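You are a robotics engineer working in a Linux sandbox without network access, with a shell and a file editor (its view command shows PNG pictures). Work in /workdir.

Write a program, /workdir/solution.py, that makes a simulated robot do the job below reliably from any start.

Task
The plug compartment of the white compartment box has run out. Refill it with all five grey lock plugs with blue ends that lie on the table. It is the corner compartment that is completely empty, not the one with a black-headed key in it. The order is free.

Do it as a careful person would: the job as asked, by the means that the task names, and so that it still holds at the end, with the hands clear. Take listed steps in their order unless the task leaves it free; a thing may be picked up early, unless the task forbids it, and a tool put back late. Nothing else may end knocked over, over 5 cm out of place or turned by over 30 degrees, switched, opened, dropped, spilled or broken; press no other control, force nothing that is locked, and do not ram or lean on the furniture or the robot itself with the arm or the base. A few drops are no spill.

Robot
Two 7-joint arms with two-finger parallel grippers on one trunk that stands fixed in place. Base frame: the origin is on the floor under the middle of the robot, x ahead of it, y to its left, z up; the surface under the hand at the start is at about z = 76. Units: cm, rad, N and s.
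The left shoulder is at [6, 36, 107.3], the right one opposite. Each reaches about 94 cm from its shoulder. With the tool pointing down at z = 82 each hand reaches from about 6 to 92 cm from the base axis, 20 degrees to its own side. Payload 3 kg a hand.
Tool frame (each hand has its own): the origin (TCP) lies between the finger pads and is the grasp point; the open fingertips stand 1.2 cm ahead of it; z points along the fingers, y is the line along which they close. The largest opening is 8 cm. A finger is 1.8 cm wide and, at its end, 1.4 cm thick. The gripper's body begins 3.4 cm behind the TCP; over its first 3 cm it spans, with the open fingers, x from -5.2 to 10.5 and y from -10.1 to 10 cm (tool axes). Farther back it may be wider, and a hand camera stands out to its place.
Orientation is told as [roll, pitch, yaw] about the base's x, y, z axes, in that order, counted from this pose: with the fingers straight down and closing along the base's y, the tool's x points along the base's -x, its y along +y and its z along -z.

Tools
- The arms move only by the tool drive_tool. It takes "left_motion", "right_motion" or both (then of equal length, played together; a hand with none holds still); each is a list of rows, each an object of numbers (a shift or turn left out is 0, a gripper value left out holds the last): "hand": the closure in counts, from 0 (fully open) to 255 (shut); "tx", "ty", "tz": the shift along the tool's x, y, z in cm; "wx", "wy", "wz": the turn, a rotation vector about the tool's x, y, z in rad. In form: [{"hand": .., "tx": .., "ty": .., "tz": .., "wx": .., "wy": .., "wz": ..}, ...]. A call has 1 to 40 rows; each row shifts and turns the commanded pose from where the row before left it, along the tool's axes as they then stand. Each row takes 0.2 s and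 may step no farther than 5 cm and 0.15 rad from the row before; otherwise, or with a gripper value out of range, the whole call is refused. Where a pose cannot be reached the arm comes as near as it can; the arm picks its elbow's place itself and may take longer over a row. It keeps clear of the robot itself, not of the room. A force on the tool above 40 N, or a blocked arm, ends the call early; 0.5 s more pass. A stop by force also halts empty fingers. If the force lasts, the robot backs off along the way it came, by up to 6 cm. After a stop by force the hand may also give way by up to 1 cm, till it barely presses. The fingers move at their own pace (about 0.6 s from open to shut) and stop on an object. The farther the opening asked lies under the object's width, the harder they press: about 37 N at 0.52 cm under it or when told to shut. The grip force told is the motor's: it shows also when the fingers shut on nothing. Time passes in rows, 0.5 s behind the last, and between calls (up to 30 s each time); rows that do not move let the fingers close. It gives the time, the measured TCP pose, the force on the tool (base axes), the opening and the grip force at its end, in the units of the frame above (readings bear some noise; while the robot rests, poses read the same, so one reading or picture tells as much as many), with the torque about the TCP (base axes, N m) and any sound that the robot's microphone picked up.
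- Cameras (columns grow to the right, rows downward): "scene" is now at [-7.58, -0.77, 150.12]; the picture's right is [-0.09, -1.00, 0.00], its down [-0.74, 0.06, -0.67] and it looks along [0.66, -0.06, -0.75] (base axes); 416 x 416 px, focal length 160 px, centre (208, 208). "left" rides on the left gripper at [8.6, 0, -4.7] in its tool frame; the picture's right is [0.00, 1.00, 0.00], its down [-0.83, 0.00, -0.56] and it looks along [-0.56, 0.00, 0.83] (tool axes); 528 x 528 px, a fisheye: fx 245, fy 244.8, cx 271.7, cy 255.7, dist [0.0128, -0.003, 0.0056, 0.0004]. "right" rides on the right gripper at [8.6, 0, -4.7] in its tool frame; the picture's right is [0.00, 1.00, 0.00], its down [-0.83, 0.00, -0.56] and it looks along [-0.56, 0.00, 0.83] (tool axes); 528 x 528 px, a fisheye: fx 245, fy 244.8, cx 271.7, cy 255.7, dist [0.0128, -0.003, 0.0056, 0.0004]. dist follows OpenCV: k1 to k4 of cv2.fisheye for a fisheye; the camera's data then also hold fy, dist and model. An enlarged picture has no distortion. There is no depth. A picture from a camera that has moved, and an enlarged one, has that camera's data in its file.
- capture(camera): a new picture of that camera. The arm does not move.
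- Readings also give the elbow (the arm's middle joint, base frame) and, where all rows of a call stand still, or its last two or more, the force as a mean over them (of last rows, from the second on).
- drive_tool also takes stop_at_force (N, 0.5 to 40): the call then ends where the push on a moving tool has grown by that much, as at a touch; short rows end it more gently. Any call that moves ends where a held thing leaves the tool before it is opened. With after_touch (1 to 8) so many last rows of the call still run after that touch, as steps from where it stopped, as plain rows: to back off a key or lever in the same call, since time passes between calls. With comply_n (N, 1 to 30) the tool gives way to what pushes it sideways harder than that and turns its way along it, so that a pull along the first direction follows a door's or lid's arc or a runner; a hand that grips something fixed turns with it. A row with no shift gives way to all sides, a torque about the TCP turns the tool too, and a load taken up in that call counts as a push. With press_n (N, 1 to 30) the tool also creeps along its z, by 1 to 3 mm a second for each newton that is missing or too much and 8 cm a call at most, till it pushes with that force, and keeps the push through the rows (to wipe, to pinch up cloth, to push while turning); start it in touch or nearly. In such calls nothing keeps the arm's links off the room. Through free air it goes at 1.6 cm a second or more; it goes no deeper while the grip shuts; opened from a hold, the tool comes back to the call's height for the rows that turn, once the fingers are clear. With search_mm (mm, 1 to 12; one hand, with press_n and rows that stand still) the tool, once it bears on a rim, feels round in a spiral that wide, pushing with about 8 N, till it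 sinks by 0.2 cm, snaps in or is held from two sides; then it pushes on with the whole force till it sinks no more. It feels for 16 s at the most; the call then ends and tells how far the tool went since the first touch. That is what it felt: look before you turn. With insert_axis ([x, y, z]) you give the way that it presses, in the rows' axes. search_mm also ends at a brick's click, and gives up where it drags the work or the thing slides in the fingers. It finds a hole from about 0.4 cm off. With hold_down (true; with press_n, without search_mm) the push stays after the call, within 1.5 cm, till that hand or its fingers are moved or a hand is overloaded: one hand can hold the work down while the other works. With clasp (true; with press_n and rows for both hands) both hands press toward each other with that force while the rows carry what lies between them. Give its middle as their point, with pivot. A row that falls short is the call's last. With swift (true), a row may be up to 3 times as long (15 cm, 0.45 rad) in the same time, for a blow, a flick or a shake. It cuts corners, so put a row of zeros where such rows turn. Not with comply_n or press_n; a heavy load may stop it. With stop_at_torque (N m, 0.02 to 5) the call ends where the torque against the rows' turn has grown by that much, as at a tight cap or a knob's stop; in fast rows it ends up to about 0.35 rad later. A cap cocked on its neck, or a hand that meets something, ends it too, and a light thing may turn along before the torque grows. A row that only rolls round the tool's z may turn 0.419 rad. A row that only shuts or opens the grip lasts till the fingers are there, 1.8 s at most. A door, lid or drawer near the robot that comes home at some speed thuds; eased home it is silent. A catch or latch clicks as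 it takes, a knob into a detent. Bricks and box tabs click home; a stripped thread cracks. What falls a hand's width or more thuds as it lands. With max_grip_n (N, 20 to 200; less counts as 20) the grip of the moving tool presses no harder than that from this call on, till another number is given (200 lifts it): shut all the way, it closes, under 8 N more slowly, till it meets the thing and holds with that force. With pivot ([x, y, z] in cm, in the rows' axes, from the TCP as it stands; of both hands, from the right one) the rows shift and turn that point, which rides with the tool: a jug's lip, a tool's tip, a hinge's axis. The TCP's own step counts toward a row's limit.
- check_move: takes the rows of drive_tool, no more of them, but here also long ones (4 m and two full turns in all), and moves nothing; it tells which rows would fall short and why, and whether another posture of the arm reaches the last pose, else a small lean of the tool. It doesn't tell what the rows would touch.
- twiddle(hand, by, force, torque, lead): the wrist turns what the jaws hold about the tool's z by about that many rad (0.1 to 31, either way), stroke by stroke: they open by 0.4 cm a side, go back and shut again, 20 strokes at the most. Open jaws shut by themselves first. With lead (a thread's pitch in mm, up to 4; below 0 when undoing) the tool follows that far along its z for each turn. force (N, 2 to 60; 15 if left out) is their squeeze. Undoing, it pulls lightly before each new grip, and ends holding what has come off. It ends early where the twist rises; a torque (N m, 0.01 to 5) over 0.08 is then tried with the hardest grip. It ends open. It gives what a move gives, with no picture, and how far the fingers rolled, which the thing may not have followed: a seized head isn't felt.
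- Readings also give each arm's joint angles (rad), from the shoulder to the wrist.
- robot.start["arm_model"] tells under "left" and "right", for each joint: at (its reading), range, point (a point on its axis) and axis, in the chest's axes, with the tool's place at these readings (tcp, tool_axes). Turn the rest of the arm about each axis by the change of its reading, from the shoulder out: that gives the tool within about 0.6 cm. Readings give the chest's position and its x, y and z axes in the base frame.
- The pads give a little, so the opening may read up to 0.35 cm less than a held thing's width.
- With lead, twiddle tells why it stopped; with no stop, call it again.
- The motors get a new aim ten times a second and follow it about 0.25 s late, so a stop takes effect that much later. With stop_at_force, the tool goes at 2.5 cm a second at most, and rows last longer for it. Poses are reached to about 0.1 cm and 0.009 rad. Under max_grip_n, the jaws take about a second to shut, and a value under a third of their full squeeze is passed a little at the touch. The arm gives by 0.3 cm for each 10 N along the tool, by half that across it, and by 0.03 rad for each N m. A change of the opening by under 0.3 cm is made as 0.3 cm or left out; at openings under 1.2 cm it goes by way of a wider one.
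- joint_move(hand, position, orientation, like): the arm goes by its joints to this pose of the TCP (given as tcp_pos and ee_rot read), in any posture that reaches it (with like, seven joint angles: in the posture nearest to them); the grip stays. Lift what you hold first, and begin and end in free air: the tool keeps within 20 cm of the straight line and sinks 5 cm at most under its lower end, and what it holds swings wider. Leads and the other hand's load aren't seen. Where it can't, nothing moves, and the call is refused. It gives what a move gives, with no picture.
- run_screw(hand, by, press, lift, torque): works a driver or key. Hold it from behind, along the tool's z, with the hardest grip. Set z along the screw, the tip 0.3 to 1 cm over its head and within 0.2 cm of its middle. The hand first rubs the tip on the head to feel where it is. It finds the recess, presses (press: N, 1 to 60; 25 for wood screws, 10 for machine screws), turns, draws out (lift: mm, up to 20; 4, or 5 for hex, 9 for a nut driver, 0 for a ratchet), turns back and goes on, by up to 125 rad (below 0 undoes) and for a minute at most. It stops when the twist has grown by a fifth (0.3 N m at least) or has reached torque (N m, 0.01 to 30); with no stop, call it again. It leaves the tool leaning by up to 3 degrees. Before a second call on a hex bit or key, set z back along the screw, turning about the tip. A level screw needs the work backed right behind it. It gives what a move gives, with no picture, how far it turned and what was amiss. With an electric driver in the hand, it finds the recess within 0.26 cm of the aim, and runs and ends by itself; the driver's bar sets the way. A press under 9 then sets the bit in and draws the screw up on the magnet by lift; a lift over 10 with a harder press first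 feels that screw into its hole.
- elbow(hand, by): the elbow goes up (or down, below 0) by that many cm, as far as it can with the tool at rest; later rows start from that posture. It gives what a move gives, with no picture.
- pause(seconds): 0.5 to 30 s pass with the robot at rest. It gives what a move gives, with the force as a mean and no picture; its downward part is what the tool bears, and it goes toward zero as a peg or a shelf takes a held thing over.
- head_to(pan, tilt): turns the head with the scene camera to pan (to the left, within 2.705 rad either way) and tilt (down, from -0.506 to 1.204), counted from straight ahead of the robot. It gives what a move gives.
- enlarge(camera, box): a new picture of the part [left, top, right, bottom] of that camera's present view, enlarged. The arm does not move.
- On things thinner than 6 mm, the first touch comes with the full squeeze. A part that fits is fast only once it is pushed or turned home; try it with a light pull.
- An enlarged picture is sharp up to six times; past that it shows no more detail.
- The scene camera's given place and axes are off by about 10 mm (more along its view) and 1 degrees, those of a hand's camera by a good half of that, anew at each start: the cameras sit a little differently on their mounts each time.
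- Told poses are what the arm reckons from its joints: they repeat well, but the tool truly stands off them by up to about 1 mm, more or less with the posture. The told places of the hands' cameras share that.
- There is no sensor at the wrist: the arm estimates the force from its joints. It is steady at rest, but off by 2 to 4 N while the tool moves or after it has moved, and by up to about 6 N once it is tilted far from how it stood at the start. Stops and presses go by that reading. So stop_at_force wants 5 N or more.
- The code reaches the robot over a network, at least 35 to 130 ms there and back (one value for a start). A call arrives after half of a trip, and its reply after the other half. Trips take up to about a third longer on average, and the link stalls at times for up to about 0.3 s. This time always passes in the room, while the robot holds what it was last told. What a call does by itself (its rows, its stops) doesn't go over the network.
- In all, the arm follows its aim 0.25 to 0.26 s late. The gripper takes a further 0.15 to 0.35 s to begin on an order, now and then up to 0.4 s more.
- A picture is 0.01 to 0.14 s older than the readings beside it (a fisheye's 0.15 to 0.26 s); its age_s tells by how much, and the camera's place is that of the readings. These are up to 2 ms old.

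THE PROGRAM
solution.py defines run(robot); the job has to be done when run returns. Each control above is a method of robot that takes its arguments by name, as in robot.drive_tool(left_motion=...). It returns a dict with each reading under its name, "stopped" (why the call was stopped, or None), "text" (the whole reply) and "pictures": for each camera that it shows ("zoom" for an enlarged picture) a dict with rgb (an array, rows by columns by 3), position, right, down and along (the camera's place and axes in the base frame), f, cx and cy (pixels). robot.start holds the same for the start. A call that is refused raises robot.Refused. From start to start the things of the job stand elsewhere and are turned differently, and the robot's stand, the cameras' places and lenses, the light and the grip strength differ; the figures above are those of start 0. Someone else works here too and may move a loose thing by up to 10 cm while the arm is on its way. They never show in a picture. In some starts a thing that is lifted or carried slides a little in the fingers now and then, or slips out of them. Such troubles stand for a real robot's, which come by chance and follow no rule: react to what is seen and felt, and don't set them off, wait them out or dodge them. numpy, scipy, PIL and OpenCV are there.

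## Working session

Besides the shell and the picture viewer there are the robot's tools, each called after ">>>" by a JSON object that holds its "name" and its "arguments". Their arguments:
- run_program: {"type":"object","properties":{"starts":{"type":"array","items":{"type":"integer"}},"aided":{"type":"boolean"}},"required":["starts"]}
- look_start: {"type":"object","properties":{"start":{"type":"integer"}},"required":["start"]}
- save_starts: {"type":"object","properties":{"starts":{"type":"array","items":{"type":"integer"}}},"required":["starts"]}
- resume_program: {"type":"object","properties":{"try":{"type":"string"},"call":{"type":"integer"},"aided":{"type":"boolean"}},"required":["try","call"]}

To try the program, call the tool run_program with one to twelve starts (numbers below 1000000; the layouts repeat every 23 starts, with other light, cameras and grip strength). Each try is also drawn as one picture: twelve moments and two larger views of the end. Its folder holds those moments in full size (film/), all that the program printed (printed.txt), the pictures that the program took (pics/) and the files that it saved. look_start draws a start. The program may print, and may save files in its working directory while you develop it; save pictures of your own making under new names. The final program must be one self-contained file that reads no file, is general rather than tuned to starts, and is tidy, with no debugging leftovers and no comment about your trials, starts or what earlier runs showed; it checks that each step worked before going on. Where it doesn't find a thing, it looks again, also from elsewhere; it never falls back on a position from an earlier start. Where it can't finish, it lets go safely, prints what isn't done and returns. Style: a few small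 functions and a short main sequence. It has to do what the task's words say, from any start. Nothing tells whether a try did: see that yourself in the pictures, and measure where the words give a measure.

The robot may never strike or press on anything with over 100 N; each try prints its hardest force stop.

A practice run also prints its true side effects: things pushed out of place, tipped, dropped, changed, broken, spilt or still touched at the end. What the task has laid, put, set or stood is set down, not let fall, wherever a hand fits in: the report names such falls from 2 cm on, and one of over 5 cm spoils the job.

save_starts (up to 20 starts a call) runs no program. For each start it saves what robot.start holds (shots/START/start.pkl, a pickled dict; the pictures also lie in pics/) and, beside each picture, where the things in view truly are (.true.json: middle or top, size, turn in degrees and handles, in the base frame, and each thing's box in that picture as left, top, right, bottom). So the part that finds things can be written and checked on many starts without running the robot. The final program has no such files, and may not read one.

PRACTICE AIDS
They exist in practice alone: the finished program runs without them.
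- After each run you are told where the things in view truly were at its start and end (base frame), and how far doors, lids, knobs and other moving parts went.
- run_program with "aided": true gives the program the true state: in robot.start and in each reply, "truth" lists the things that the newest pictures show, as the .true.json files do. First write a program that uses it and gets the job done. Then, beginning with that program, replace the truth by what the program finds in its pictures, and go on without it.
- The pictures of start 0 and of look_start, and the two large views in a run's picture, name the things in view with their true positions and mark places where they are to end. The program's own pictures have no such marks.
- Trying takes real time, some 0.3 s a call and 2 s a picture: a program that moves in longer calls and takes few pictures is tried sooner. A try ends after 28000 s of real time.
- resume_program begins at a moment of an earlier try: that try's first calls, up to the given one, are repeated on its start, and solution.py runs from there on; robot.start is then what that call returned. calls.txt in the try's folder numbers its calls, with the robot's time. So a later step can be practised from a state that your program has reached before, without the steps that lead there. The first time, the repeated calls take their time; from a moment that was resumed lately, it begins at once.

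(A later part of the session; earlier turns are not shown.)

View /tmp/m_b.png

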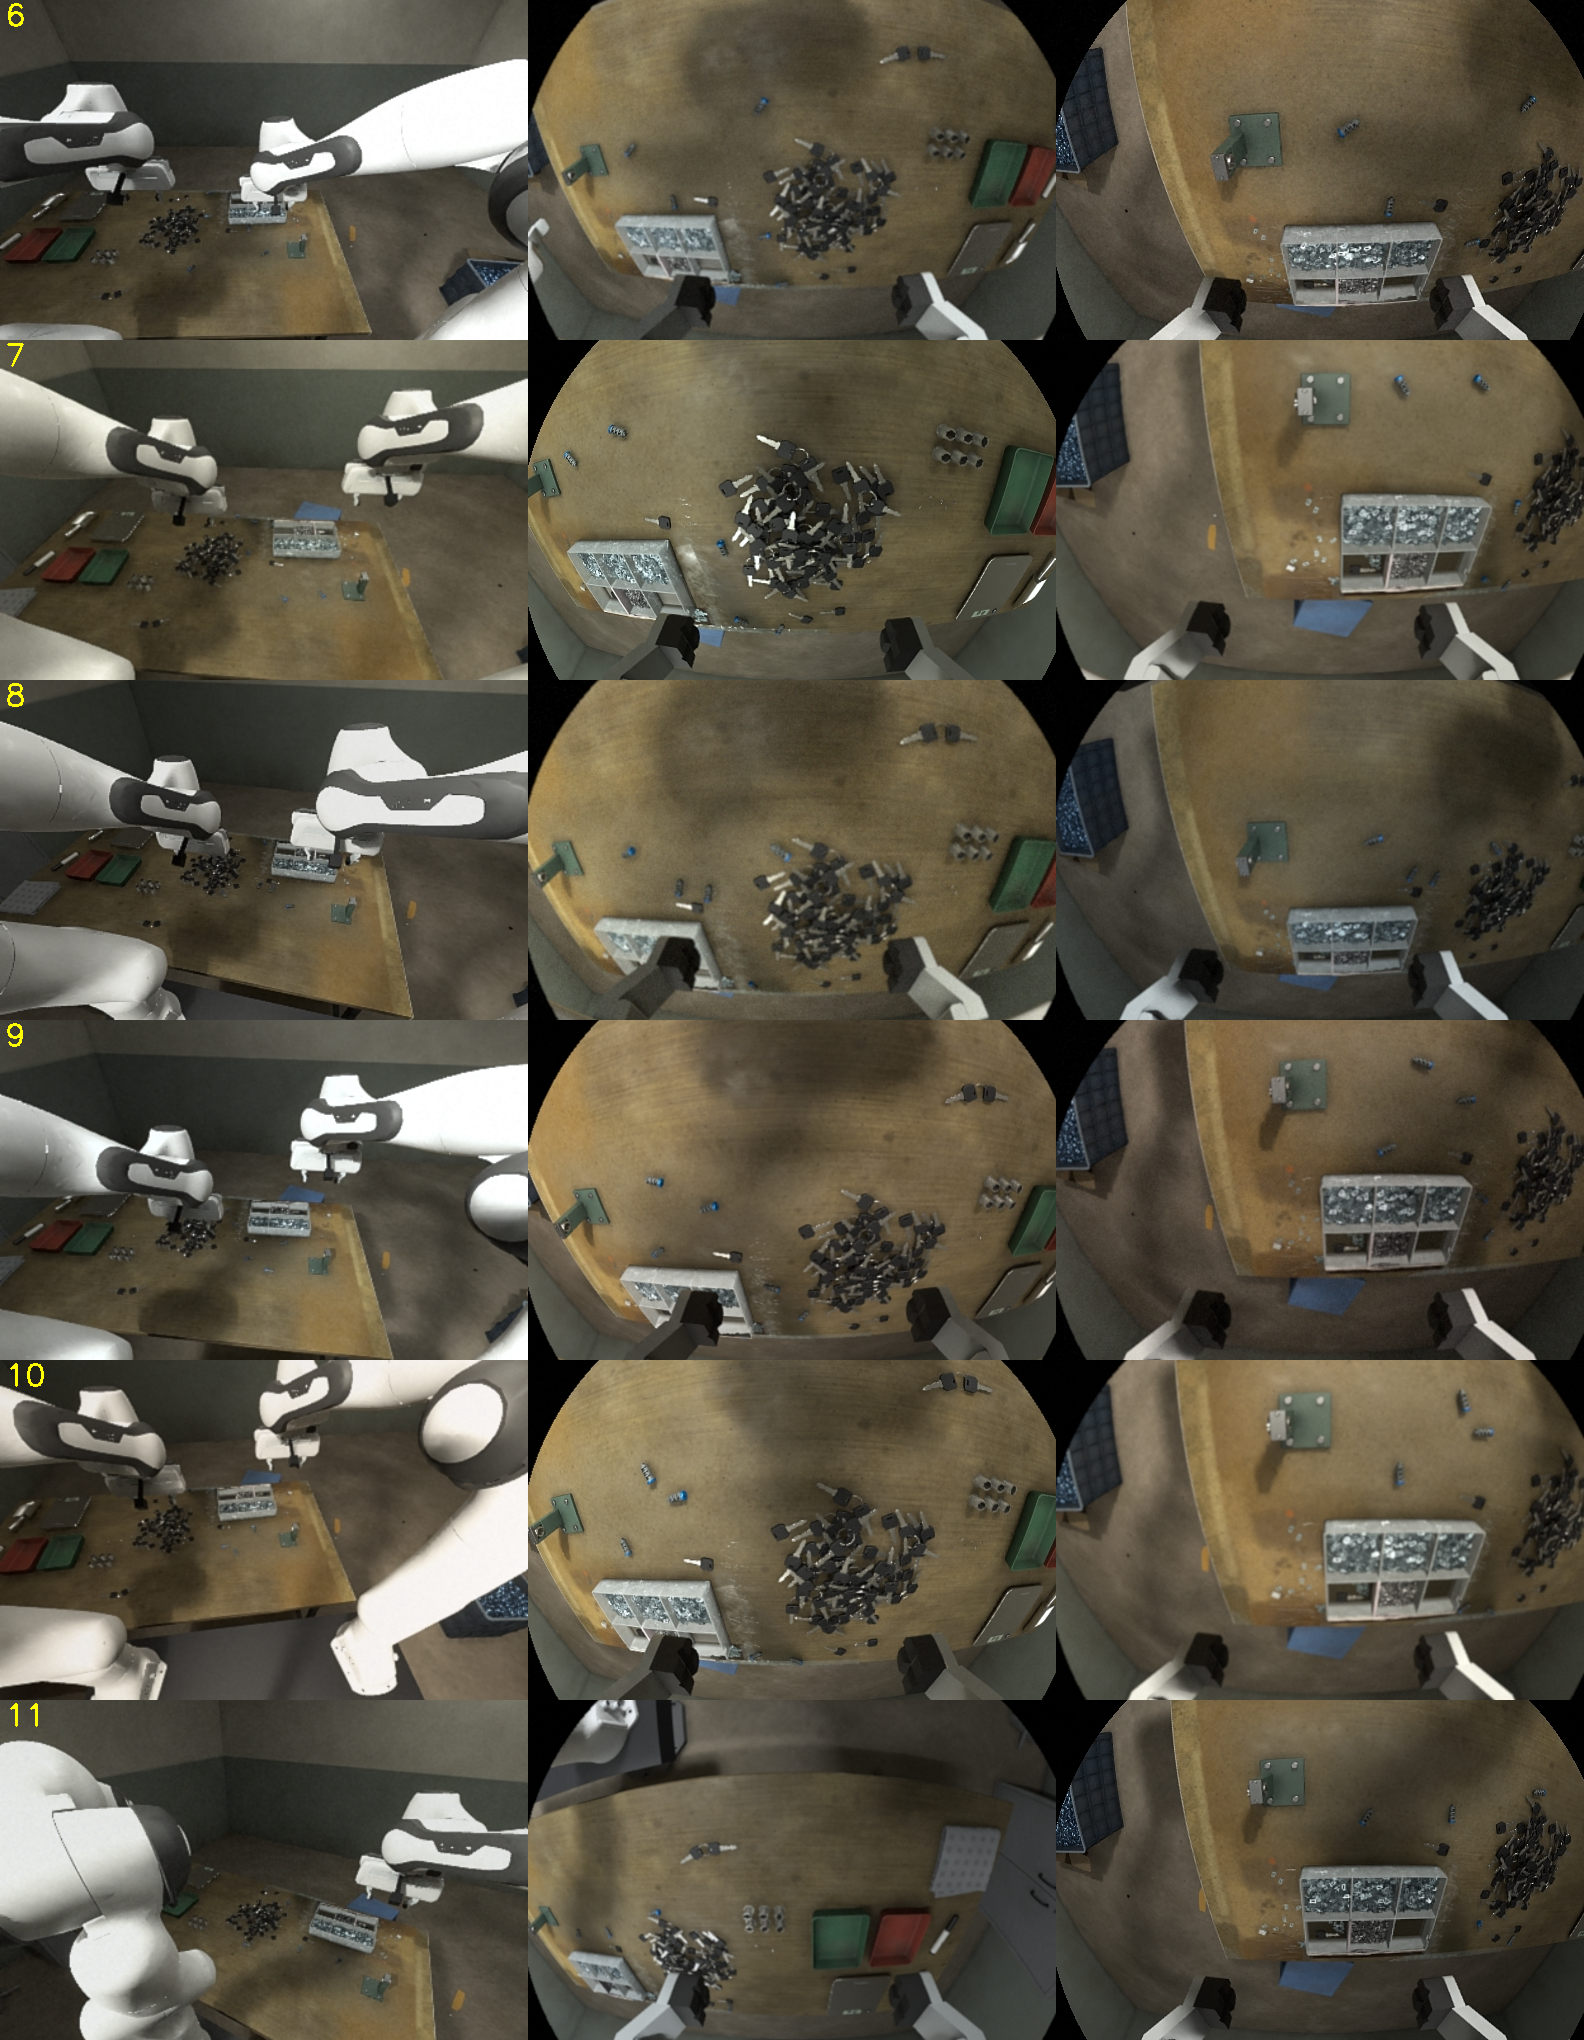

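```bash
mkdir -p /workdir/dev; cd /workdir; cat > dev/base.py <<'EOF'
import numpy as np, cv2, pickle, time
from scipy.spatial.transform import Rotation as Rot
DOWN = np.diag([-1.0, 1.0, -1.0])
def rot(rpy): return Rot.from_euler('xyz', rpy).as_matrix() @ DOWN
def rpy(R): return Rot.from_matrix(R @ DOWN).as_euler('xyz')
def pose(rd, side): return np.array(rd[side+'_tcp_pos']), rot(rd[side+'_ee_rot'])
def rows_to(p0,R0,p1,R1,step=4.0,turn=0.12,hand=None):
    w = Rot.from_matrix(R0.T@R1).as_rotvec()
    n = max(1,int(np.ceil(max(np.linalg.norm(p1-p0)/step, np.linalg.norm(w)/turn))))
    rows=[]
    for i in range(n):
        R = R0@Rot.from_rotvec(w*i/n).as_matrix()
        t = R.T@(p1-p0)/n
        r=dict(zip(['tx','ty','tz','wx','wy','wz'],map(float,[*t,*(w/n)])))
        if hand is not None: r['hand']=hand
        rows.append(r)
    return rows
class B:
    def __init__(s,robot): s.r=robot; s.rd=robot.start
    def go(s,side,p,R,hand=None,step=4.0,**kw):
        p0,R0=pose(s.rd,side)
        rows=rows_to(p0,R0,np.array(p,float),R,step=step,hand=hand)
        for i in range(0,len(rows),40):
            s.rd=s.r.drive_tool(**{side+'_motion':rows[i:i+40]},**kw)
        p2,R2=pose(s.rd,side)
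        print('go',side,np.round(p,1),'err',np.round(p2-p,2),round(Rot.from_matrix(R.T@R2).magnitude(),3),s.rd['stopped'],s.rd[side+'_joint angles'],'t',s.rd['clock'],list(s.rd['pictures']))
        return s.rd
EOF
cat > dev/e1.py <<'EOF'
def run(robot):
    b=B(robot); out={}
    t=time.time()
    rd=b.go('right',[45,-45,105],rot([0,0,0])); print(rd['text']); print(time.time()-t)
    rd=b.go('left',[72,5,100],rot([0,0,0]))
    rd=robot.capture(camera='left'); out['a']=rd; print(rd['text'])
    rd=robot.enlarge(camera='left',box=[140,80,400,340]); out['az']=rd; print(rd['text'])
    print({k:(v if k!='rgb' else v.shape) for k,v in rd['pictures']['zoom'].items()})
    rd=b.go('left',[78,12,95],rot([0,0,0]))
    rd=robot.capture(camera='left'); out['b']=rd
    rd=robot.enlarge(camera='left',box=[170,130,400,360]); out['bz']=rd
    rd=b.go('left',[58,3,88],rot([0,0,0]))
    rd=robot.capture(camera='left'); out['c']=rd
    rd=robot.enlarge(camera='left',box=[220,120,320,220]); out['cz']=rd
    rd=b.go('left',[55,10,100],rot([0,0,0]))
    rd=b.go('right',[57,-25,100],rot([np.pi/2*0.9,0,0]))
    rd=robot.capture(camera='right'); out['d']=rd
    rd=robot.capture(camera='scene'); out['e']=rd
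    pickle.dump(out,open('e1.pkl','wb'))
EOF
cat dev/base.py dev/e1.py > solution.py
python3 -c "
import pickle
for i in range(0,23,3):
    s=pickle.load(open(f'shots/{i}/start.pkl','rb'))
    for c in ['left','scene']:
        p=s['pictures'][c]; print(i,c,p['f'],p.get('fy'),p['cx'],p['cy'],p.get('dist'),p['position'])
"
```

```text
0 left 245.0 244.8 271.7 255.7 [ 0.0128 -0.003   0.0056  0.0004] [ 42.29  23.46 113.86]
0 scene 160.2 None 208.0 208.0 None [ -7.58  -0.77 150.12]
3 left 245.0 244.8 271.7 255.7 [ 0.0128 -0.003   0.0056  0.0004] [ 37.71  37.38 110.17]
3 scene 196.8 None 208.0 208.0 None [ -6.66   1.61 151.93]
6 left 245.0 244.8 271.7 255.7 [ 0.0128 -0.003   0.0056  0.0004] [ 34.67  32.51 117.05]
6 scene 171.6 None 208.0 208.0 None [-6.7300e+00 -1.3000e-01  1.5148e+02]
9 left 245.0 244.8 271.7 255.7 [ 0.0128 -0.003   0.0056  0.0004] [ 37.73  26.59 107.67]
9 scene 196.9 None 208.0 208.0 None [ -6.83   1.03 151.4 ]
12 left 245.0 244.8 271.7 255.7 [ 0.0128 -0.003   0.0056  0.0004] [ 45.11  40.97 111.96]
12 scene 188.4 None 208.0 208.0 None [ -7.61   1.75 150.27]
15 left 245.0 244.8 271.7 255.7 [ 0.0128 -0.003   0.0056  0.0004] [ 44.9   34.21 111.78]
15 scene 203.5 None 208.0 208.0 None [ -6.83   2.84 152.18]
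18 left 245.0 244.8 271.7 255.7 [ 0.0128 -0.003   0.0056  0.0004] [ 44.19  43.29 110.54]
18 scene 184.7 None 208.0 208.0 None [ -8.31   3.85 150.26]
21 left 245.0 244.8 271.7 255.7 [ 0.0128 -0.003   0.0056  0.0004] [ 36.85  30.07 109.56]
21 scene 175.6 None 208.0 208.0 None [ -8.11   1.08 149.46]
```

>>> {"name": "run_program", "arguments": {"starts": [0], "aided": true}}

```text
start 0: the program ran to its end; ended at 13 s after 14 calls; force stops 0; side effects: none; picture: runs/003_start0/film.png
truly, at the start (base frame, cm): lock plug middle [86.4, 17.7, 76.7], turned -106.0 degrees; full plug compartment top [81.5, 4.8, 76.3], turned 91.0 degrees; lock plug middle [77.0, 17.7, 76.7], turned 87.0 degrees; lock plug middle [53.2, 2.8, 76.7], turned 148.0 degrees; lock plug middle [47.2, -8.0, 76.7], turned -100.0 degrees; lock plug middle [60.7, 18.3, 76.7], turned 121.0 degrees; second key middle [56.7, 29.3, 77.3], turned to 52.3 degrees (shut -150.0, open 150.0); key pair middle [60.4, 29.3, 78.2], turned -49.0 degrees; key ring middle [57.7, 31.5, 77.6], turned to 30.6 degrees (shut -150.0, open 150.0); key pair middle [62.4, 31.4, 79.4], turned 172.0 degrees; second key middle [51.8, 30.4, 76.4], turned to 5.3 degrees (shut -150.0, open 150.0); key middle [56.9, 23.3, 76.3], turned 117.0 degrees; key pair middle [57.7, 26.1, 76.3], turned -62.0 degrees; second key middle [55.9, 32.8, 77.2], turned to -37.2 degrees (shut -150.0, open 150.0); key middle [58.9, 29.5, 77.5], turned -149.0 degrees; key ring middle [53.0, 32.5, 76.4], turned to 30.3 degrees (shut -150.0, open 150.0)
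truly, at the end (base frame, cm): lock plug middle [86.4, 17.7, 76.7], turned -106.0 degrees; full plug compartment top [81.5, 4.8, 76.3], turned 91.0 degrees; lock plug middle [53.2, 2.8, 76.7], turned 148.0 degrees; lock plug middle [47.2, -8.0, 76.7], turned -100.0 degrees; lock plug middle [60.7, 18.3, 76.7], turned 121.0 degrees; key middle [63.2, 7.5, 76.3], turned -102.0 degrees; key middle [56.9, 23.3, 76.3], turned 117.0 degrees; centre-window wafer middle [69.4, -23.7, 76.1], turned 150.0 degrees; raised-window wafer middle [71.0, -22.3, 76.1], turned -26.0 degrees; key middle [61.0, 24.5, 77.0], turned 156.0 degrees; second key middle [64.0, 23.8, 76.3], turned to -2.8 degrees (shut -150.0, open 150.0); second key middle [64.5, 25.4, 77.5], turned to 39.9 degrees (shut -150.0, open 150.0); key pair middle [57.7, 26.1, 76.3], turned -62.0 degrees; second key middle [66.7, 25.8, 77.9], turned to 1.8 degrees (shut -150.0, open 150.0); key pair middle [59.8, 28.0, 76.4], turned 121.0 degrees; key ring middle [63.4, 27.4, 77.6], turned to -6.4 degrees (shut -150.0, open 150.0)
truly, parts that move: second key turns from -150 (shut) to 150 (open) degrees: 52.3 at the start, 52.3 to 52.3 on the way, 52.3 at the end; key ring turns from -150 (shut) to 150 (open) degrees: 30.6 at the start, 30.6 to 30.6 on the way, 30.6 at the end; second key turns from -150 (shut) to 150 (open) degrees: 5.3 at the start, 5.3 to 5.3 on the way, 5.3 at the end; second key turns from -150 (shut) to 150 (open) degrees: -37.2 at the start, -37.2 to -37.2 on the way, -37.2 at the end; key ring turns from -150 (shut) to 150 (open) degrees: 30.3 at the start, 30.3 to 30.3 on the way, 30.3 at the end; second key turns from -150 (shut) to 150 (open) degrees: 1.8 at the start, 1.8 to 1.8 on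 the way, 1.8 at the end; second key turns from -150 (shut) to 150 (open) degrees: 24.1 at the start, 24.1 to 24.1 on the way, 24.1 at the end; second key turns from -150 (shut) to 150 (open) degrees: -2.8 at the start, -2.8 to -2.8 on the way, -2.8 at the end
go right [ 45 -45 105] err [-0.08  0.02 -0.08] 0.004 None [0.0, -0.438, -0.218, 2.569, -0.106, 1.004, -0.145] t 2.2 []
clock: 2.2
left_tcp_pos: [50.9, 23.43, 109.12]
left_ee_rot: [0.0, 0.0, 0.0]
left_ft_force: [-0.1, 0.0, -0.4]
left_ft_torque: [0.13, 0.02, 0.08]
left_gripper_width: 8.01
left_finger_force: 0.1
left_joint angles: [0.127, -0.262, 0.138, 2.304, 0.04, 1.098, 0.243]
left_elbow: [5.59, 34.91, 139.92]
right_tcp_pos: [44.92, -44.98, 104.92]
right_ee_rot: [0.003, 0.0, 0.002]
right_ft_force: [-0.9, -0.2, 0.3]
right_ft_torque: [-0.04, -0.14, -0.03]
right_gripper_width: 8.01
right_finger_force: 0.1
right_joint angles: [0.0, -0.438, -0.218, 2.569, -0.106, 1.004, -0.145]
right_elbow: [-0.1, -37.78, 139.29]
right joints allow a turn about the tool's z of: [3.142, -4.189]
chest position: [0.03, 0.04, 107.3]
chest axes: [[1.0, -0.0001, -0.0001], [0.0001, 1.0, -0.0002], [0.0001, 0.0002, 1.0]]
head pan, tilt: [-0.087, 0.843]
2.479325532913208
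go left [ 72   5 100] err [-0.04  0.01 -0.03] 0.003 None [0.295, 0.651, 0.201, 1.318, -0.131, 1.189, 0.506] t 4.5 []
taken
1.49 times; it has an f, cx and cy of its own
{'position': array([ 63.43,   4.99, 104.69]), 'right': array([-9.0e-04,  1.0e+00,  1.3e-03]), 'down': array([ 0.8273, -0.    ,  0.5618]), 'along': array([ 0.5618,  0.0016, -0.8273]), 'f': 364.9, 'cx': 268.2, 'cy': 370.4, 'age_s': 0.221, 'rgb': (528, 528, 3)}
go left [78 12 95] err [0.05 0.02 0.03] 0.003 None [0.213, 0.817, 0.168, 1.159, -0.129, 1.176, 0.379] t 5.8 []
go left [58  3 88] err [ 0.03  0.03 -0.11] 0.005 None [0.361, 0.464, 0.213, 1.97, -0.15, 0.717, 0.665] t 7.9 []
go left [ 55  10 100] err [ 0.02 -0.01  0.01] 0.004 None [0.262, 0.101, 0.23, 2.14, -0.028, 0.901, 0.506] t 9.4 []
go right [ 57 -25 100] err [ 0.12 -0.11  0.02] 0.003 None [0.194, 0.295, -0.398, 2.204, 1.395, 1.648, -0.941] t 12.6 []
```

```bash
cd /workdir; ls -R runs/003_start0; cat runs/003_start0/calls.txt; python3 -c "
import pickle, numpy as np, cv2
o=pickle.load(open('runs/003_start0/e1.pkl','rb'))
ims=[]
for k,v in o.items():
    for c,p in v['pictures'].items():
        print(k,c,{a:b for a,b in p.items() if a!='rgb'})
        ims.append(cv2.resize(p['rgb'],(528,528)))
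while len(ims)%3: ims.append(ims[0]*0)
cv2.imwrite('/tmp/v.png',np.vstack([np.hstack(ims[i:i+3]) for i in range(0,len(ims),3)])[:,:,::-1])
"

```

```text
runs/003_start0:
calls.txt
e1.pkl
film
film.png
pics
printed.txt
solution.py

runs/003_start0/film:
00_0s.png
01_0s.png
02_6s.png
03_6s.png
04_6s.png
05_13s.png
06_13s.png
07_13s.png
08_13s.png
09_13s.png
10_13s.png
11_13s.png

runs/003_start0/pics:
000_left.json
000_left.png
000_right.json
000_right.png
000_scene.json
000_scene.png
003_left.json
003_left.png
004_zoom.json
004_zoom.png
007_left.json
007_left.png
008_zoom.json
008_zoom.png
010_left.json
010_left.png
011_zoom.json
011_zoom.png
015_right.json
015_right.png
016_scene.json
016_scene.png
1 2.2 s drive_tool
2 4.5 s drive_tool
3 4.5 s capture
4 4.6 s enlarge
5 5.8 s drive_tool
6 5.9 s capture
7 6.0 s enlarge
8 7.9 s drive_tool
9 7.9 s capture
10 8.0 s enlarge
11 9.4 s drive_tool
12 12.6 s drive_tool
13 12.6 s capture
14 12.7 s capture
a left {'position': array([ 63.41,   4.98, 104.7 ]), 'right': array([-0.001 ,  1.    ,  0.0017]), 'down': array([ 8.275e-01, -1.000e-04,  5.615e-01]), 'along': array([ 0.5615,  0.002 , -0.8275]), 'f': 245.0, 'cx': 271.7, 'cy': 255.7, 'fy': 244.8, 'dist': array([ 0.0128, -0.003 ,  0.0056,  0.0004]), 'model': 'fisheye', 'age_s': 0.208}
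az zoom {'position': array([ 63.43,   4.99, 104.69]), 'right': array([-9.0e-04,  1.0e+00,  1.3e-03]), 'down': array([ 0.8273, -0.    ,  0.5618]), 'along': array([ 0.5618,  0.0016, -0.8273]), 'f': 364.9, 'cx': 268.2, 'cy': 370.4, 'age_s': 0.221}
b left {'position': array([69.5 , 12.06, 99.79]), 'right': array([-7.e-04,  1.e+00, -9.e-04]), 'down': array([0.8271, 0.0011, 0.5621]), 'along': array([ 5.621e-01, -3.000e-04, -8.271e-01]), 'f': 245.0, 'cx': 271.7, 'cy': 255.7, 'fy': 244.8, 'dist': array([ 0.0128, -0.003 ,  0.0056,  0.0004]), 'model': 'fisheye', 'age_s': 0.208}
bz zoom {'position': array([69.49, 12.09, 99.75]), 'right': array([-1.3e-03,  1.0e+00, -3.0e-04]), 'down': array([0.8272, 0.0013, 0.562 ]), 'along': array([ 5.620e-01,  6.000e-04, -8.272e-01]), 'f': 469.0, 'cx': 228.1, 'cy': 292.7, 'age_s': 0.197}
c left {'position': array([49.4 ,  3.04, 92.56]), 'right': array([0.e+00, 1.e+00, 9.e-04]), 'down': array([ 8.235e-01, -5.000e-04,  5.674e-01]), 'along': array([ 5.674e-01,  8.000e-04, -8.235e-01]), 'f': 245.0, 'cx': 271.7, 'cy': 255.7, 'fy': 244.8, 'dist': array([ 0.0128, -0.003 ,  0.0056,  0.0004]), 'model': 'fisheye', 'age_s': 0.214}
cz zoom {'position': array([49.42,  3.05, 92.56]), 'right': array([1.e-04, 1.e+00, 8.e-04]), 'down': array([ 8.237e-01, -5.000e-04,  5.671e-01]), 'along': array([ 5.671e-01,  6.000e-04, -8.237e-01]), 'f': 1100.2, 'cx': 272.7, 'cy': 689.3, 'age_s': 0.194}
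d right {'position': array([ 48.53, -29.75, 100.75]), 'right': array([-0.0022,  0.1578,  0.9875]), 'down': array([ 0.8267, -0.5554,  0.0906]), 'along': array([ 0.5627,  0.8165, -0.1292]), 'f': 245.0, 'cx': 271.7, 'cy': 255.7, 'fy': 244.8, 'dist': array([ 0.0128, -0.003 ,  0.0056,  0.0004]), 'model': 'fisheye', 'age_s': 0.193}
e scene {'position': array([ -7.58,  -0.77, 150.12]), 'right': array([-0.0867, -0.9962,  0.    ]), 'down': array([-0.7433,  0.0647, -0.6658]), 'along': array([ 0.6633, -0.0577, -0.7461]), 'f': 160.2, 'cx': 208.0, 'cy': 208.0, 'age_s': 0.048}
```

View /tmp/v.png

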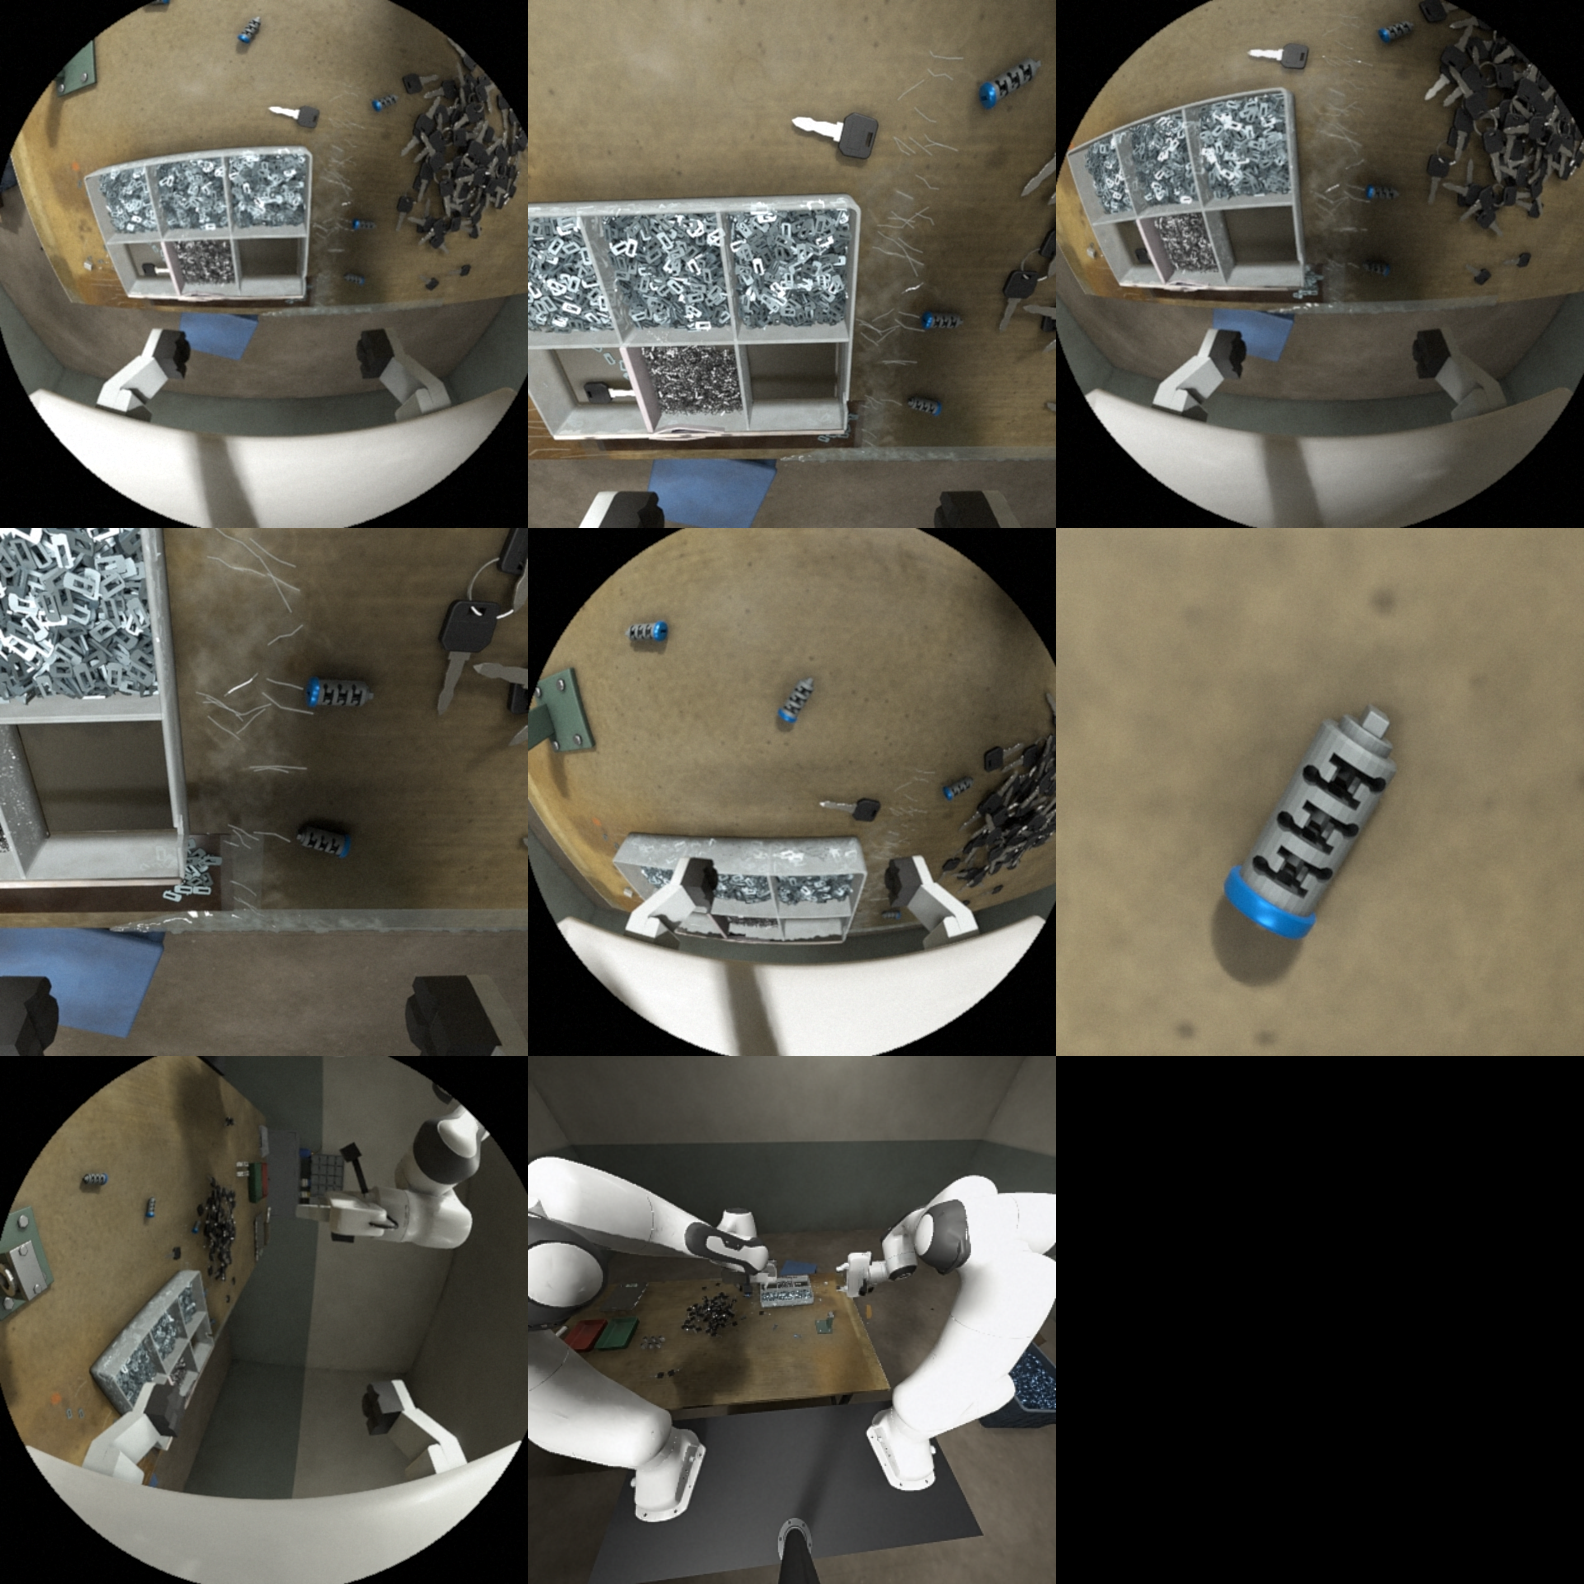

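```bash
cd /workdir; cat >> dev/base.py <<'EOF'
def project(pic,P):
    P=np.atleast_2d(P)-pic['position']
    x,y,z=P@pic['right'],P@pic['down'],P@pic['along']
    if pic.get('model')=='fisheye':
        r=np.hypot(x,y)+1e-9; th=np.arctan2(r,z); k=pic['dist']
        d=th*(1+k[0]*th**2+k[1]*th**4+k[2]*th**6+k[3]*th**8)
        return np.c_[pic['cx']+pic['f']*d*x/r,pic['cy']+pic['fy']*d*y/r]
    return np.c_[pic['cx']+pic['f']*x/z,pic['cy']+pic['f']*y/z]
def look_R(along,right):
    # tool rotation so that the camera looks along `along`, with picture right = right
    a=np.array(along,float);a/=np.linalg.norm(a); r=np.array(right,float); r-=a*(r@a); r/=np.linalg.norm(r); d=np.cross(a,r)
    C=np.array([[0,1,0],[-0.8267,0,-0.5627],[-0.5627,0,0.8267]]).T
    return np.c_[r,d,a]@C.T
EOF
cat > dev/e2.py <<'EOF'
def run(robot):
    b=B(robot); out={}
    CAM=np.array([8.6,0,-4.7])
    def shot(name,P,half):
        robot.pause(seconds=0.5)
        rd=robot.capture(camera='right'); u,v=project(rd['pictures']['right'],P)[0]
        z=robot.enlarge(camera='right',box=[int(u-half),int(v-half),int(u+half),int(v+half)])
        z['state']=robot.pause(seconds=0.5)
        out[name]=z
    b.go('left',[55,20,100],rot([0,0,0]))
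    R=look_R([0,1,0],[0,0,1]); 
    b.go('right',np.array([55,-25,103.4])-R@CAM,R)
    shot('side',[55,20,104],55)
    b.go('left',[55,20,100],rot([0,0,np.pi/2]))
    shot('front',[55,20,104],65)
    b.go('left',[55,20,100],rot([0,0,np.pi/2]),hand=180)
    b.rd=robot.pause(seconds=1.0); print(b.rd['left_gripper_width'])
    shot('front2',[55,20,102],30)
    for h in [100,128,160,200,220,255,0]:
        b.rd=robot.drive_tool(left_motion=[{'hand':h},{},{}]); print(h,b.rd['left_gripper_width'],b.rd['left_finger_force'],b.rd['clock'])
    b.go('left',[55,20,100],rot([0,0,0]),hand=255)
    shot('side2',[55,20,102],30)
    b.go('left',[55,20,100],rot([0,0,-np.pi/2]),hand=0)
    shot('back',[55,20,104],65)
    b.go('left',[55,20,103.4],rot([-np.pi/2,0,0]),hand=0)
    shot('below',[55,24,103.4],65)
    p0,R0=pose(b.rd,'left')
    rows=rows_to(p0,R0,np.array([92,24,77.3]),rot([0,0,0]),step=100,turn=3)
    r=robot.check_move(left_motion=rows); print(r)
    pickle.dump(out,open('e2.pkl','wb'))
EOF
cat dev/base.py dev/e2.py > solution.py

```

```text
(no output)
```

>>> {"name": "run_program", "arguments": {"starts": [0], "aided": true}}

```text
start 0: the program ran to its end; ended at 46 s after 40 calls; force stops 0; side effects: none; picture: runs/004_start0/film.png
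truly, at the start (base frame, cm): lock plug middle [86.4, 17.7, 76.7], turned -106.0 degrees; full plug compartment top [81.5, 4.8, 76.3], turned 91.0 degrees; lock plug middle [77.0, 17.7, 76.7], turned 87.0 degrees; lock plug middle [53.2, 2.8, 76.7], turned 148.0 degrees; lock plug middle [47.2, -8.0, 76.7], turned -100.0 degrees; lock plug middle [60.7, 18.3, 76.7], turned 121.0 degrees; second key middle [56.7, 29.3, 77.3], turned to 52.3 degrees (shut -150.0, open 150.0); key pair middle [60.4, 29.3, 78.2], turned -49.0 degrees; key ring middle [57.7, 31.5, 77.6], turned to 30.6 degrees (shut -150.0, open 150.0); key pair middle [62.4, 31.4, 79.4], turned 172.0 degrees; second key middle [51.8, 30.4, 76.4], turned to 5.3 degrees (shut -150.0, open 150.0); key middle [56.9, 23.3, 76.3], turned 117.0 degrees; key pair middle [57.7, 26.1, 76.3], turned -62.0 degrees; second key middle [55.9, 32.8, 77.2], turned to -37.2 degrees (shut -150.0, open 150.0); key middle [58.9, 29.5, 77.5], turned -149.0 degrees; key ring middle [53.0, 32.5, 76.4], turned to 30.3 degrees (shut -150.0, open 150.0)
truly, at the end (base frame, cm): lock plug middle [86.4, 17.7, 76.7], turned -106.0 degrees; full plug compartment top [81.5, 4.8, 76.3], turned 91.0 degrees; lock plug middle [77.0, 17.7, 76.7], turned 87.0 degrees; lock plug middle [53.2, 2.8, 76.7], turned 148.0 degrees; lock plug middle [47.2, -8.0, 76.7], turned -100.0 degrees; lock plug middle [60.7, 18.3, 76.7], turned 121.0 degrees; key middle [56.9, 23.3, 76.3], turned 117.0 degrees; key middle [61.0, 24.5, 77.0], turned 156.0 degrees; second key middle [56.7, 29.3, 77.3], turned to 52.3 degrees (shut -150.0, open 150.0); key pair middle [60.4, 29.3, 78.2], turned -49.0 degrees; key pair middle [62.4, 31.4, 79.4], turned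 172.0 degrees; second key middle [64.5, 25.4, 77.5], turned to 39.9 degrees (shut -150.0, open 150.0); key pair middle [57.7, 26.1, 76.3], turned -62.0 degrees; key pair middle [59.8, 28.0, 76.4], turned 121.0 degrees; key middle [58.9, 29.5, 77.5], turned -149.0 degrees; second key middle [66.7, 25.8, 77.9], turned to 1.8 degrees (shut -150.0, open 150.0)
truly, parts that move: second key turns from -150 (shut) to 150 (open) degrees: 52.3 at the start, 52.3 to 52.3 on the way, 52.3 at the end; key ring turns from -150 (shut) to 150 (open) degrees: 30.6 at the start, 30.6 to 30.6 on the way, 30.6 at the end; second key turns from -150 (shut) to 150 (open) degrees: 5.3 at the start, 5.3 to 5.3 on the way, 5.3 at the end; second key turns from -150 (shut) to 150 (open) degrees: -37.2 at the start, -37.2 to -37.2 on the way, -37.2 at the end; key ring turns from -150 (shut) to 150 (open) degrees: 30.3 at the start, 30.3 to 30.3 on the way, 30.3 at the end; second key turns from -150 (shut) to 150 (open) degrees: 39.9 at the start, 39.9 to 39.9 on the way, 39.9 at the end; key ring turns from -150 (shut) to 150 (open) degrees: 30.6 at the start, 30.6 to 30.6 on the way, 30.6 at the end; second key turns from -150 (shut) to 150 (open) degrees: -2.8 at the start, -2.8 to -2.8 on the way, -2.8 at the end
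None, 'text': 'left hand would fall short: row 1 (row 1: the arm is stretched; short by 7.3 cm and 0.244 rad; no clear posture reaches the last pose from here)', 'left hand would fall short': 'row 1 (row 1: the arm is stretched; short by 7.3 cm and 0.244 rad; no clear posture reaches the last pose from here)', 'truth': [{'name': 'lock plug', 'centre': [86.4, 17.7, 76.7], 'size': [3.3, 1.4, 1.4], 'yaw': -106.0, 'tilt': 3, 'foot_top_z': [75.9, 77.5]}, {'name': 'full plug compartment', 'top': [81.5, 4.8, 76.3], 'size': [8.6, 9.1], 'yaw': 91.0}, {'name': 'lock plug', 'centre': [77.0, 17.7, 76.7], 'size': [3.3, 1.4, 1.4], 'yaw': 87.0, 'tilt': 3, 'foot_top_z': [75.9, 77.5]}, {'name': 'lock plug', 'centre': [53.2, 2.8, 76.7], 'size': [3.3, 1.4, 1.4], 'yaw': 148.0, 'tilt': 3, 'foot_top_z': [75.9, 77.5]}, {'name': 'lock plug', 'centre': [47.2, -8.0, 76.7], 'size': [3.3, 1.4, 1.4], 'yaw': -100.0, 'tilt': 3, 'foot_top_z': [75.9, 77.5]}, {'name': 'lock plug', 'centre': [60.7, 18.3, 76.7], 'size': [3.3, 1.4, 1.4], 'yaw': 121.0, 'tilt': 3, 'foot_top_z': [75.9, 77.5]}, {'name': 'key', 'centre': [56.9, 23.3, 76.3], 'size': [5.6, 2.5, 0.6], 'yaw': 117.0, 'tilt': 0, 'foot_top_z': [76.0, 76.6]}, {'name': 'key', 'centre': [61.0, 24.5, 77.0], 'size': [5.6, 2.5, 0.6], 'yaw': 156.0, 'tilt': 1, 'foot_top_z': [76.6, 77.3]}, {'name': 'second key', 'centre': [56.7, 29.3, 77.3], 'moves': 'turns', 'axis': [0.15, 0.28, 0.95], 'pivot': [57.5, 29.9, 77.0], 'now': 52.3, 'shut_open': [-150.0, 150.0]}, {'name': 'key pair', 'centre': [60.4, 29.3, 78.2], 'size': [5.6, 2.5, 0.6], 'yaw': -49.0, 'tilt': 9, 'foot_top_z': [77.4, 78.9]}, {'name': 'key pair', 'centre': [62.4, 31.4, 79.4], 'size': [5.6, 2.5, 0.6], 'yaw': 172.0, 'tilt': 12, 'foot_top_z': [78.5, 80.3]}, {'name': 'second key', 'centre': [64.5, 25.4, 77.5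], 'moves': 'turns', 'axis': [0.05, 0.0, 1.0], 'pivot': [63.6, 26.1, 77.6], 'now': 39.9, 'shut_open': [-150.0, 150.0]}, {'name': 'key pair', 'centre': [57.7, 26.1, 76.3], 'size': [5.6, 2.5, 0.6], 'yaw': -62.0, 'tilt': 2, 'foot_top_z': [76.0, 76.7]}, {'name': 'key pair', 'centre': [59.8, 28.0, 76.4], 'size': [5.6, 2.5, 0.6], 'yaw': 121.0, 'tilt': 2, 'foot_top_z': [76.0, 76.7]}, {'name': 'key', 'centre': [58.9, 29.5, 77.5], 'size': [5.6, 2.5, 0.6], 'yaw': -149.0, 'tilt': 15, 'foot_top_z': [76.4, 78.6]}, {'name': 'second key', 'centre': [66.7, 25.8, 77.9], 'moves': 'turns', 'axis': [-0.14, 0.05, 0.99], 'pivot': [67.5, 26.5, 78.0], 'now': 1.8, 'shut_open': [-150.0, 150.0]}], 'pictures': {}}
```

```bash
cd /workdir; cut -c1-200 runs/004_start0/printed.txt; cat > /tmp/a.py <<'EOF'
import sys; sys.path.insert(0,'dev')
from base import *
o=pickle.load(open('runs/004_start0/e2.pkl','rb'))
ims=[]
for k,v in o.items():
    p=v['pictures']['zoom']; im=cv2.resize(p['rgb'],None,fx=1.25,fy=1.25,interpolation=cv2.INTER_CUBIC)
    t,R=pose(v['state'],'left')
    # grid in the plane through the TCP facing the camera
    a=np.argmax(np.abs(R.T@p['along'])); ax=[i for i in range(3) if i!=a]
    for i in range(-12,13):
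        for j in range(-12,13):
            q=np.zeros(3); q[ax[0]]=i; q[ax[1]]=j
            u=project(p,t+R@q)[0]*1.25
            cv2.circle(im,(int(u[0]),int(u[1])),2 if (i%5==0 and j%5==0) else 1,(255,0,0) if i==0 or j==0 else (0,255,0),-1)
    cv2.putText(im,k,(5,25),0,1,(255,255,0),2)
    ims.append(cv2.resize(im,(660,660)))
cv2.imwrite('/tmp/v.png',np.vstack([np.hstack(ims[i:i+3]) for i in range(0,len(ims),3)])[:,:,::-1])
EOF
python3 /tmp/a.py
```

```text
go left [ 55  20 100] err [-0.01  0.   -0.05] 0.002 None [0.141, -0.009, 0.175, 2.276, 0.002, 0.874, 0.316] t 1.3 []
go right [ 59.5 -16.3 103.4] err [-0.06 -0.07  0.07] 0.003 None [-0.094, 0.628, 0.099, 1.646, 1.11, 1.99, -0.784] t 4.7 []
go left [ 55  20 100] err [ 0.01  0.04 -0.04] 0.003 None [0.134, -0.009, 0.18, 2.276, 0.002, 0.874, 1.888] t 10.4 []
go left [ 55  20 100] err [-0.01 -0.05 -0.02] 0.0 None [0.136, -0.007, 0.18, 2.274, 0.002, 0.874, 1.887] t 14.0 []
2.38
100 4.86 0.1 19.3
128 3.96 0.0 20.7
160 2.97 0.0 22.1
200 1.76 0.1 23.6
220 1.08 0.0 25.0
255 0.0 28.9 26.4
0 7.99 0.0 28.2
go left [ 55  20 100] err [ 0.03 -0.01  0.  ] 0.01 None [0.143, -0.007, 0.173, 2.271, 0.007, 0.88, 0.302] t 31.6 []
go left [ 55  20 100] err [ 0.01 -0.01  0.06] 0.007 None [0.15, -0.01, 0.166, 2.274, 0.002, 0.874, -1.248] t 37.4 []
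go left [ 55.   20.  103.4] err [-0.05 -0.03  0.02] 0.002 None [-0.148, 0.206, 0.044, 2.3, 1.482, 1.625, -0.939] t 43.9 []
{'stopped': None, 'text': 'left hand would fall short: row 1 (row 1: the arm is stretched; short by 7.3 cm and 0.244 rad; no clear posture reaches the last pose from here)', 'left hand would fall shor
```

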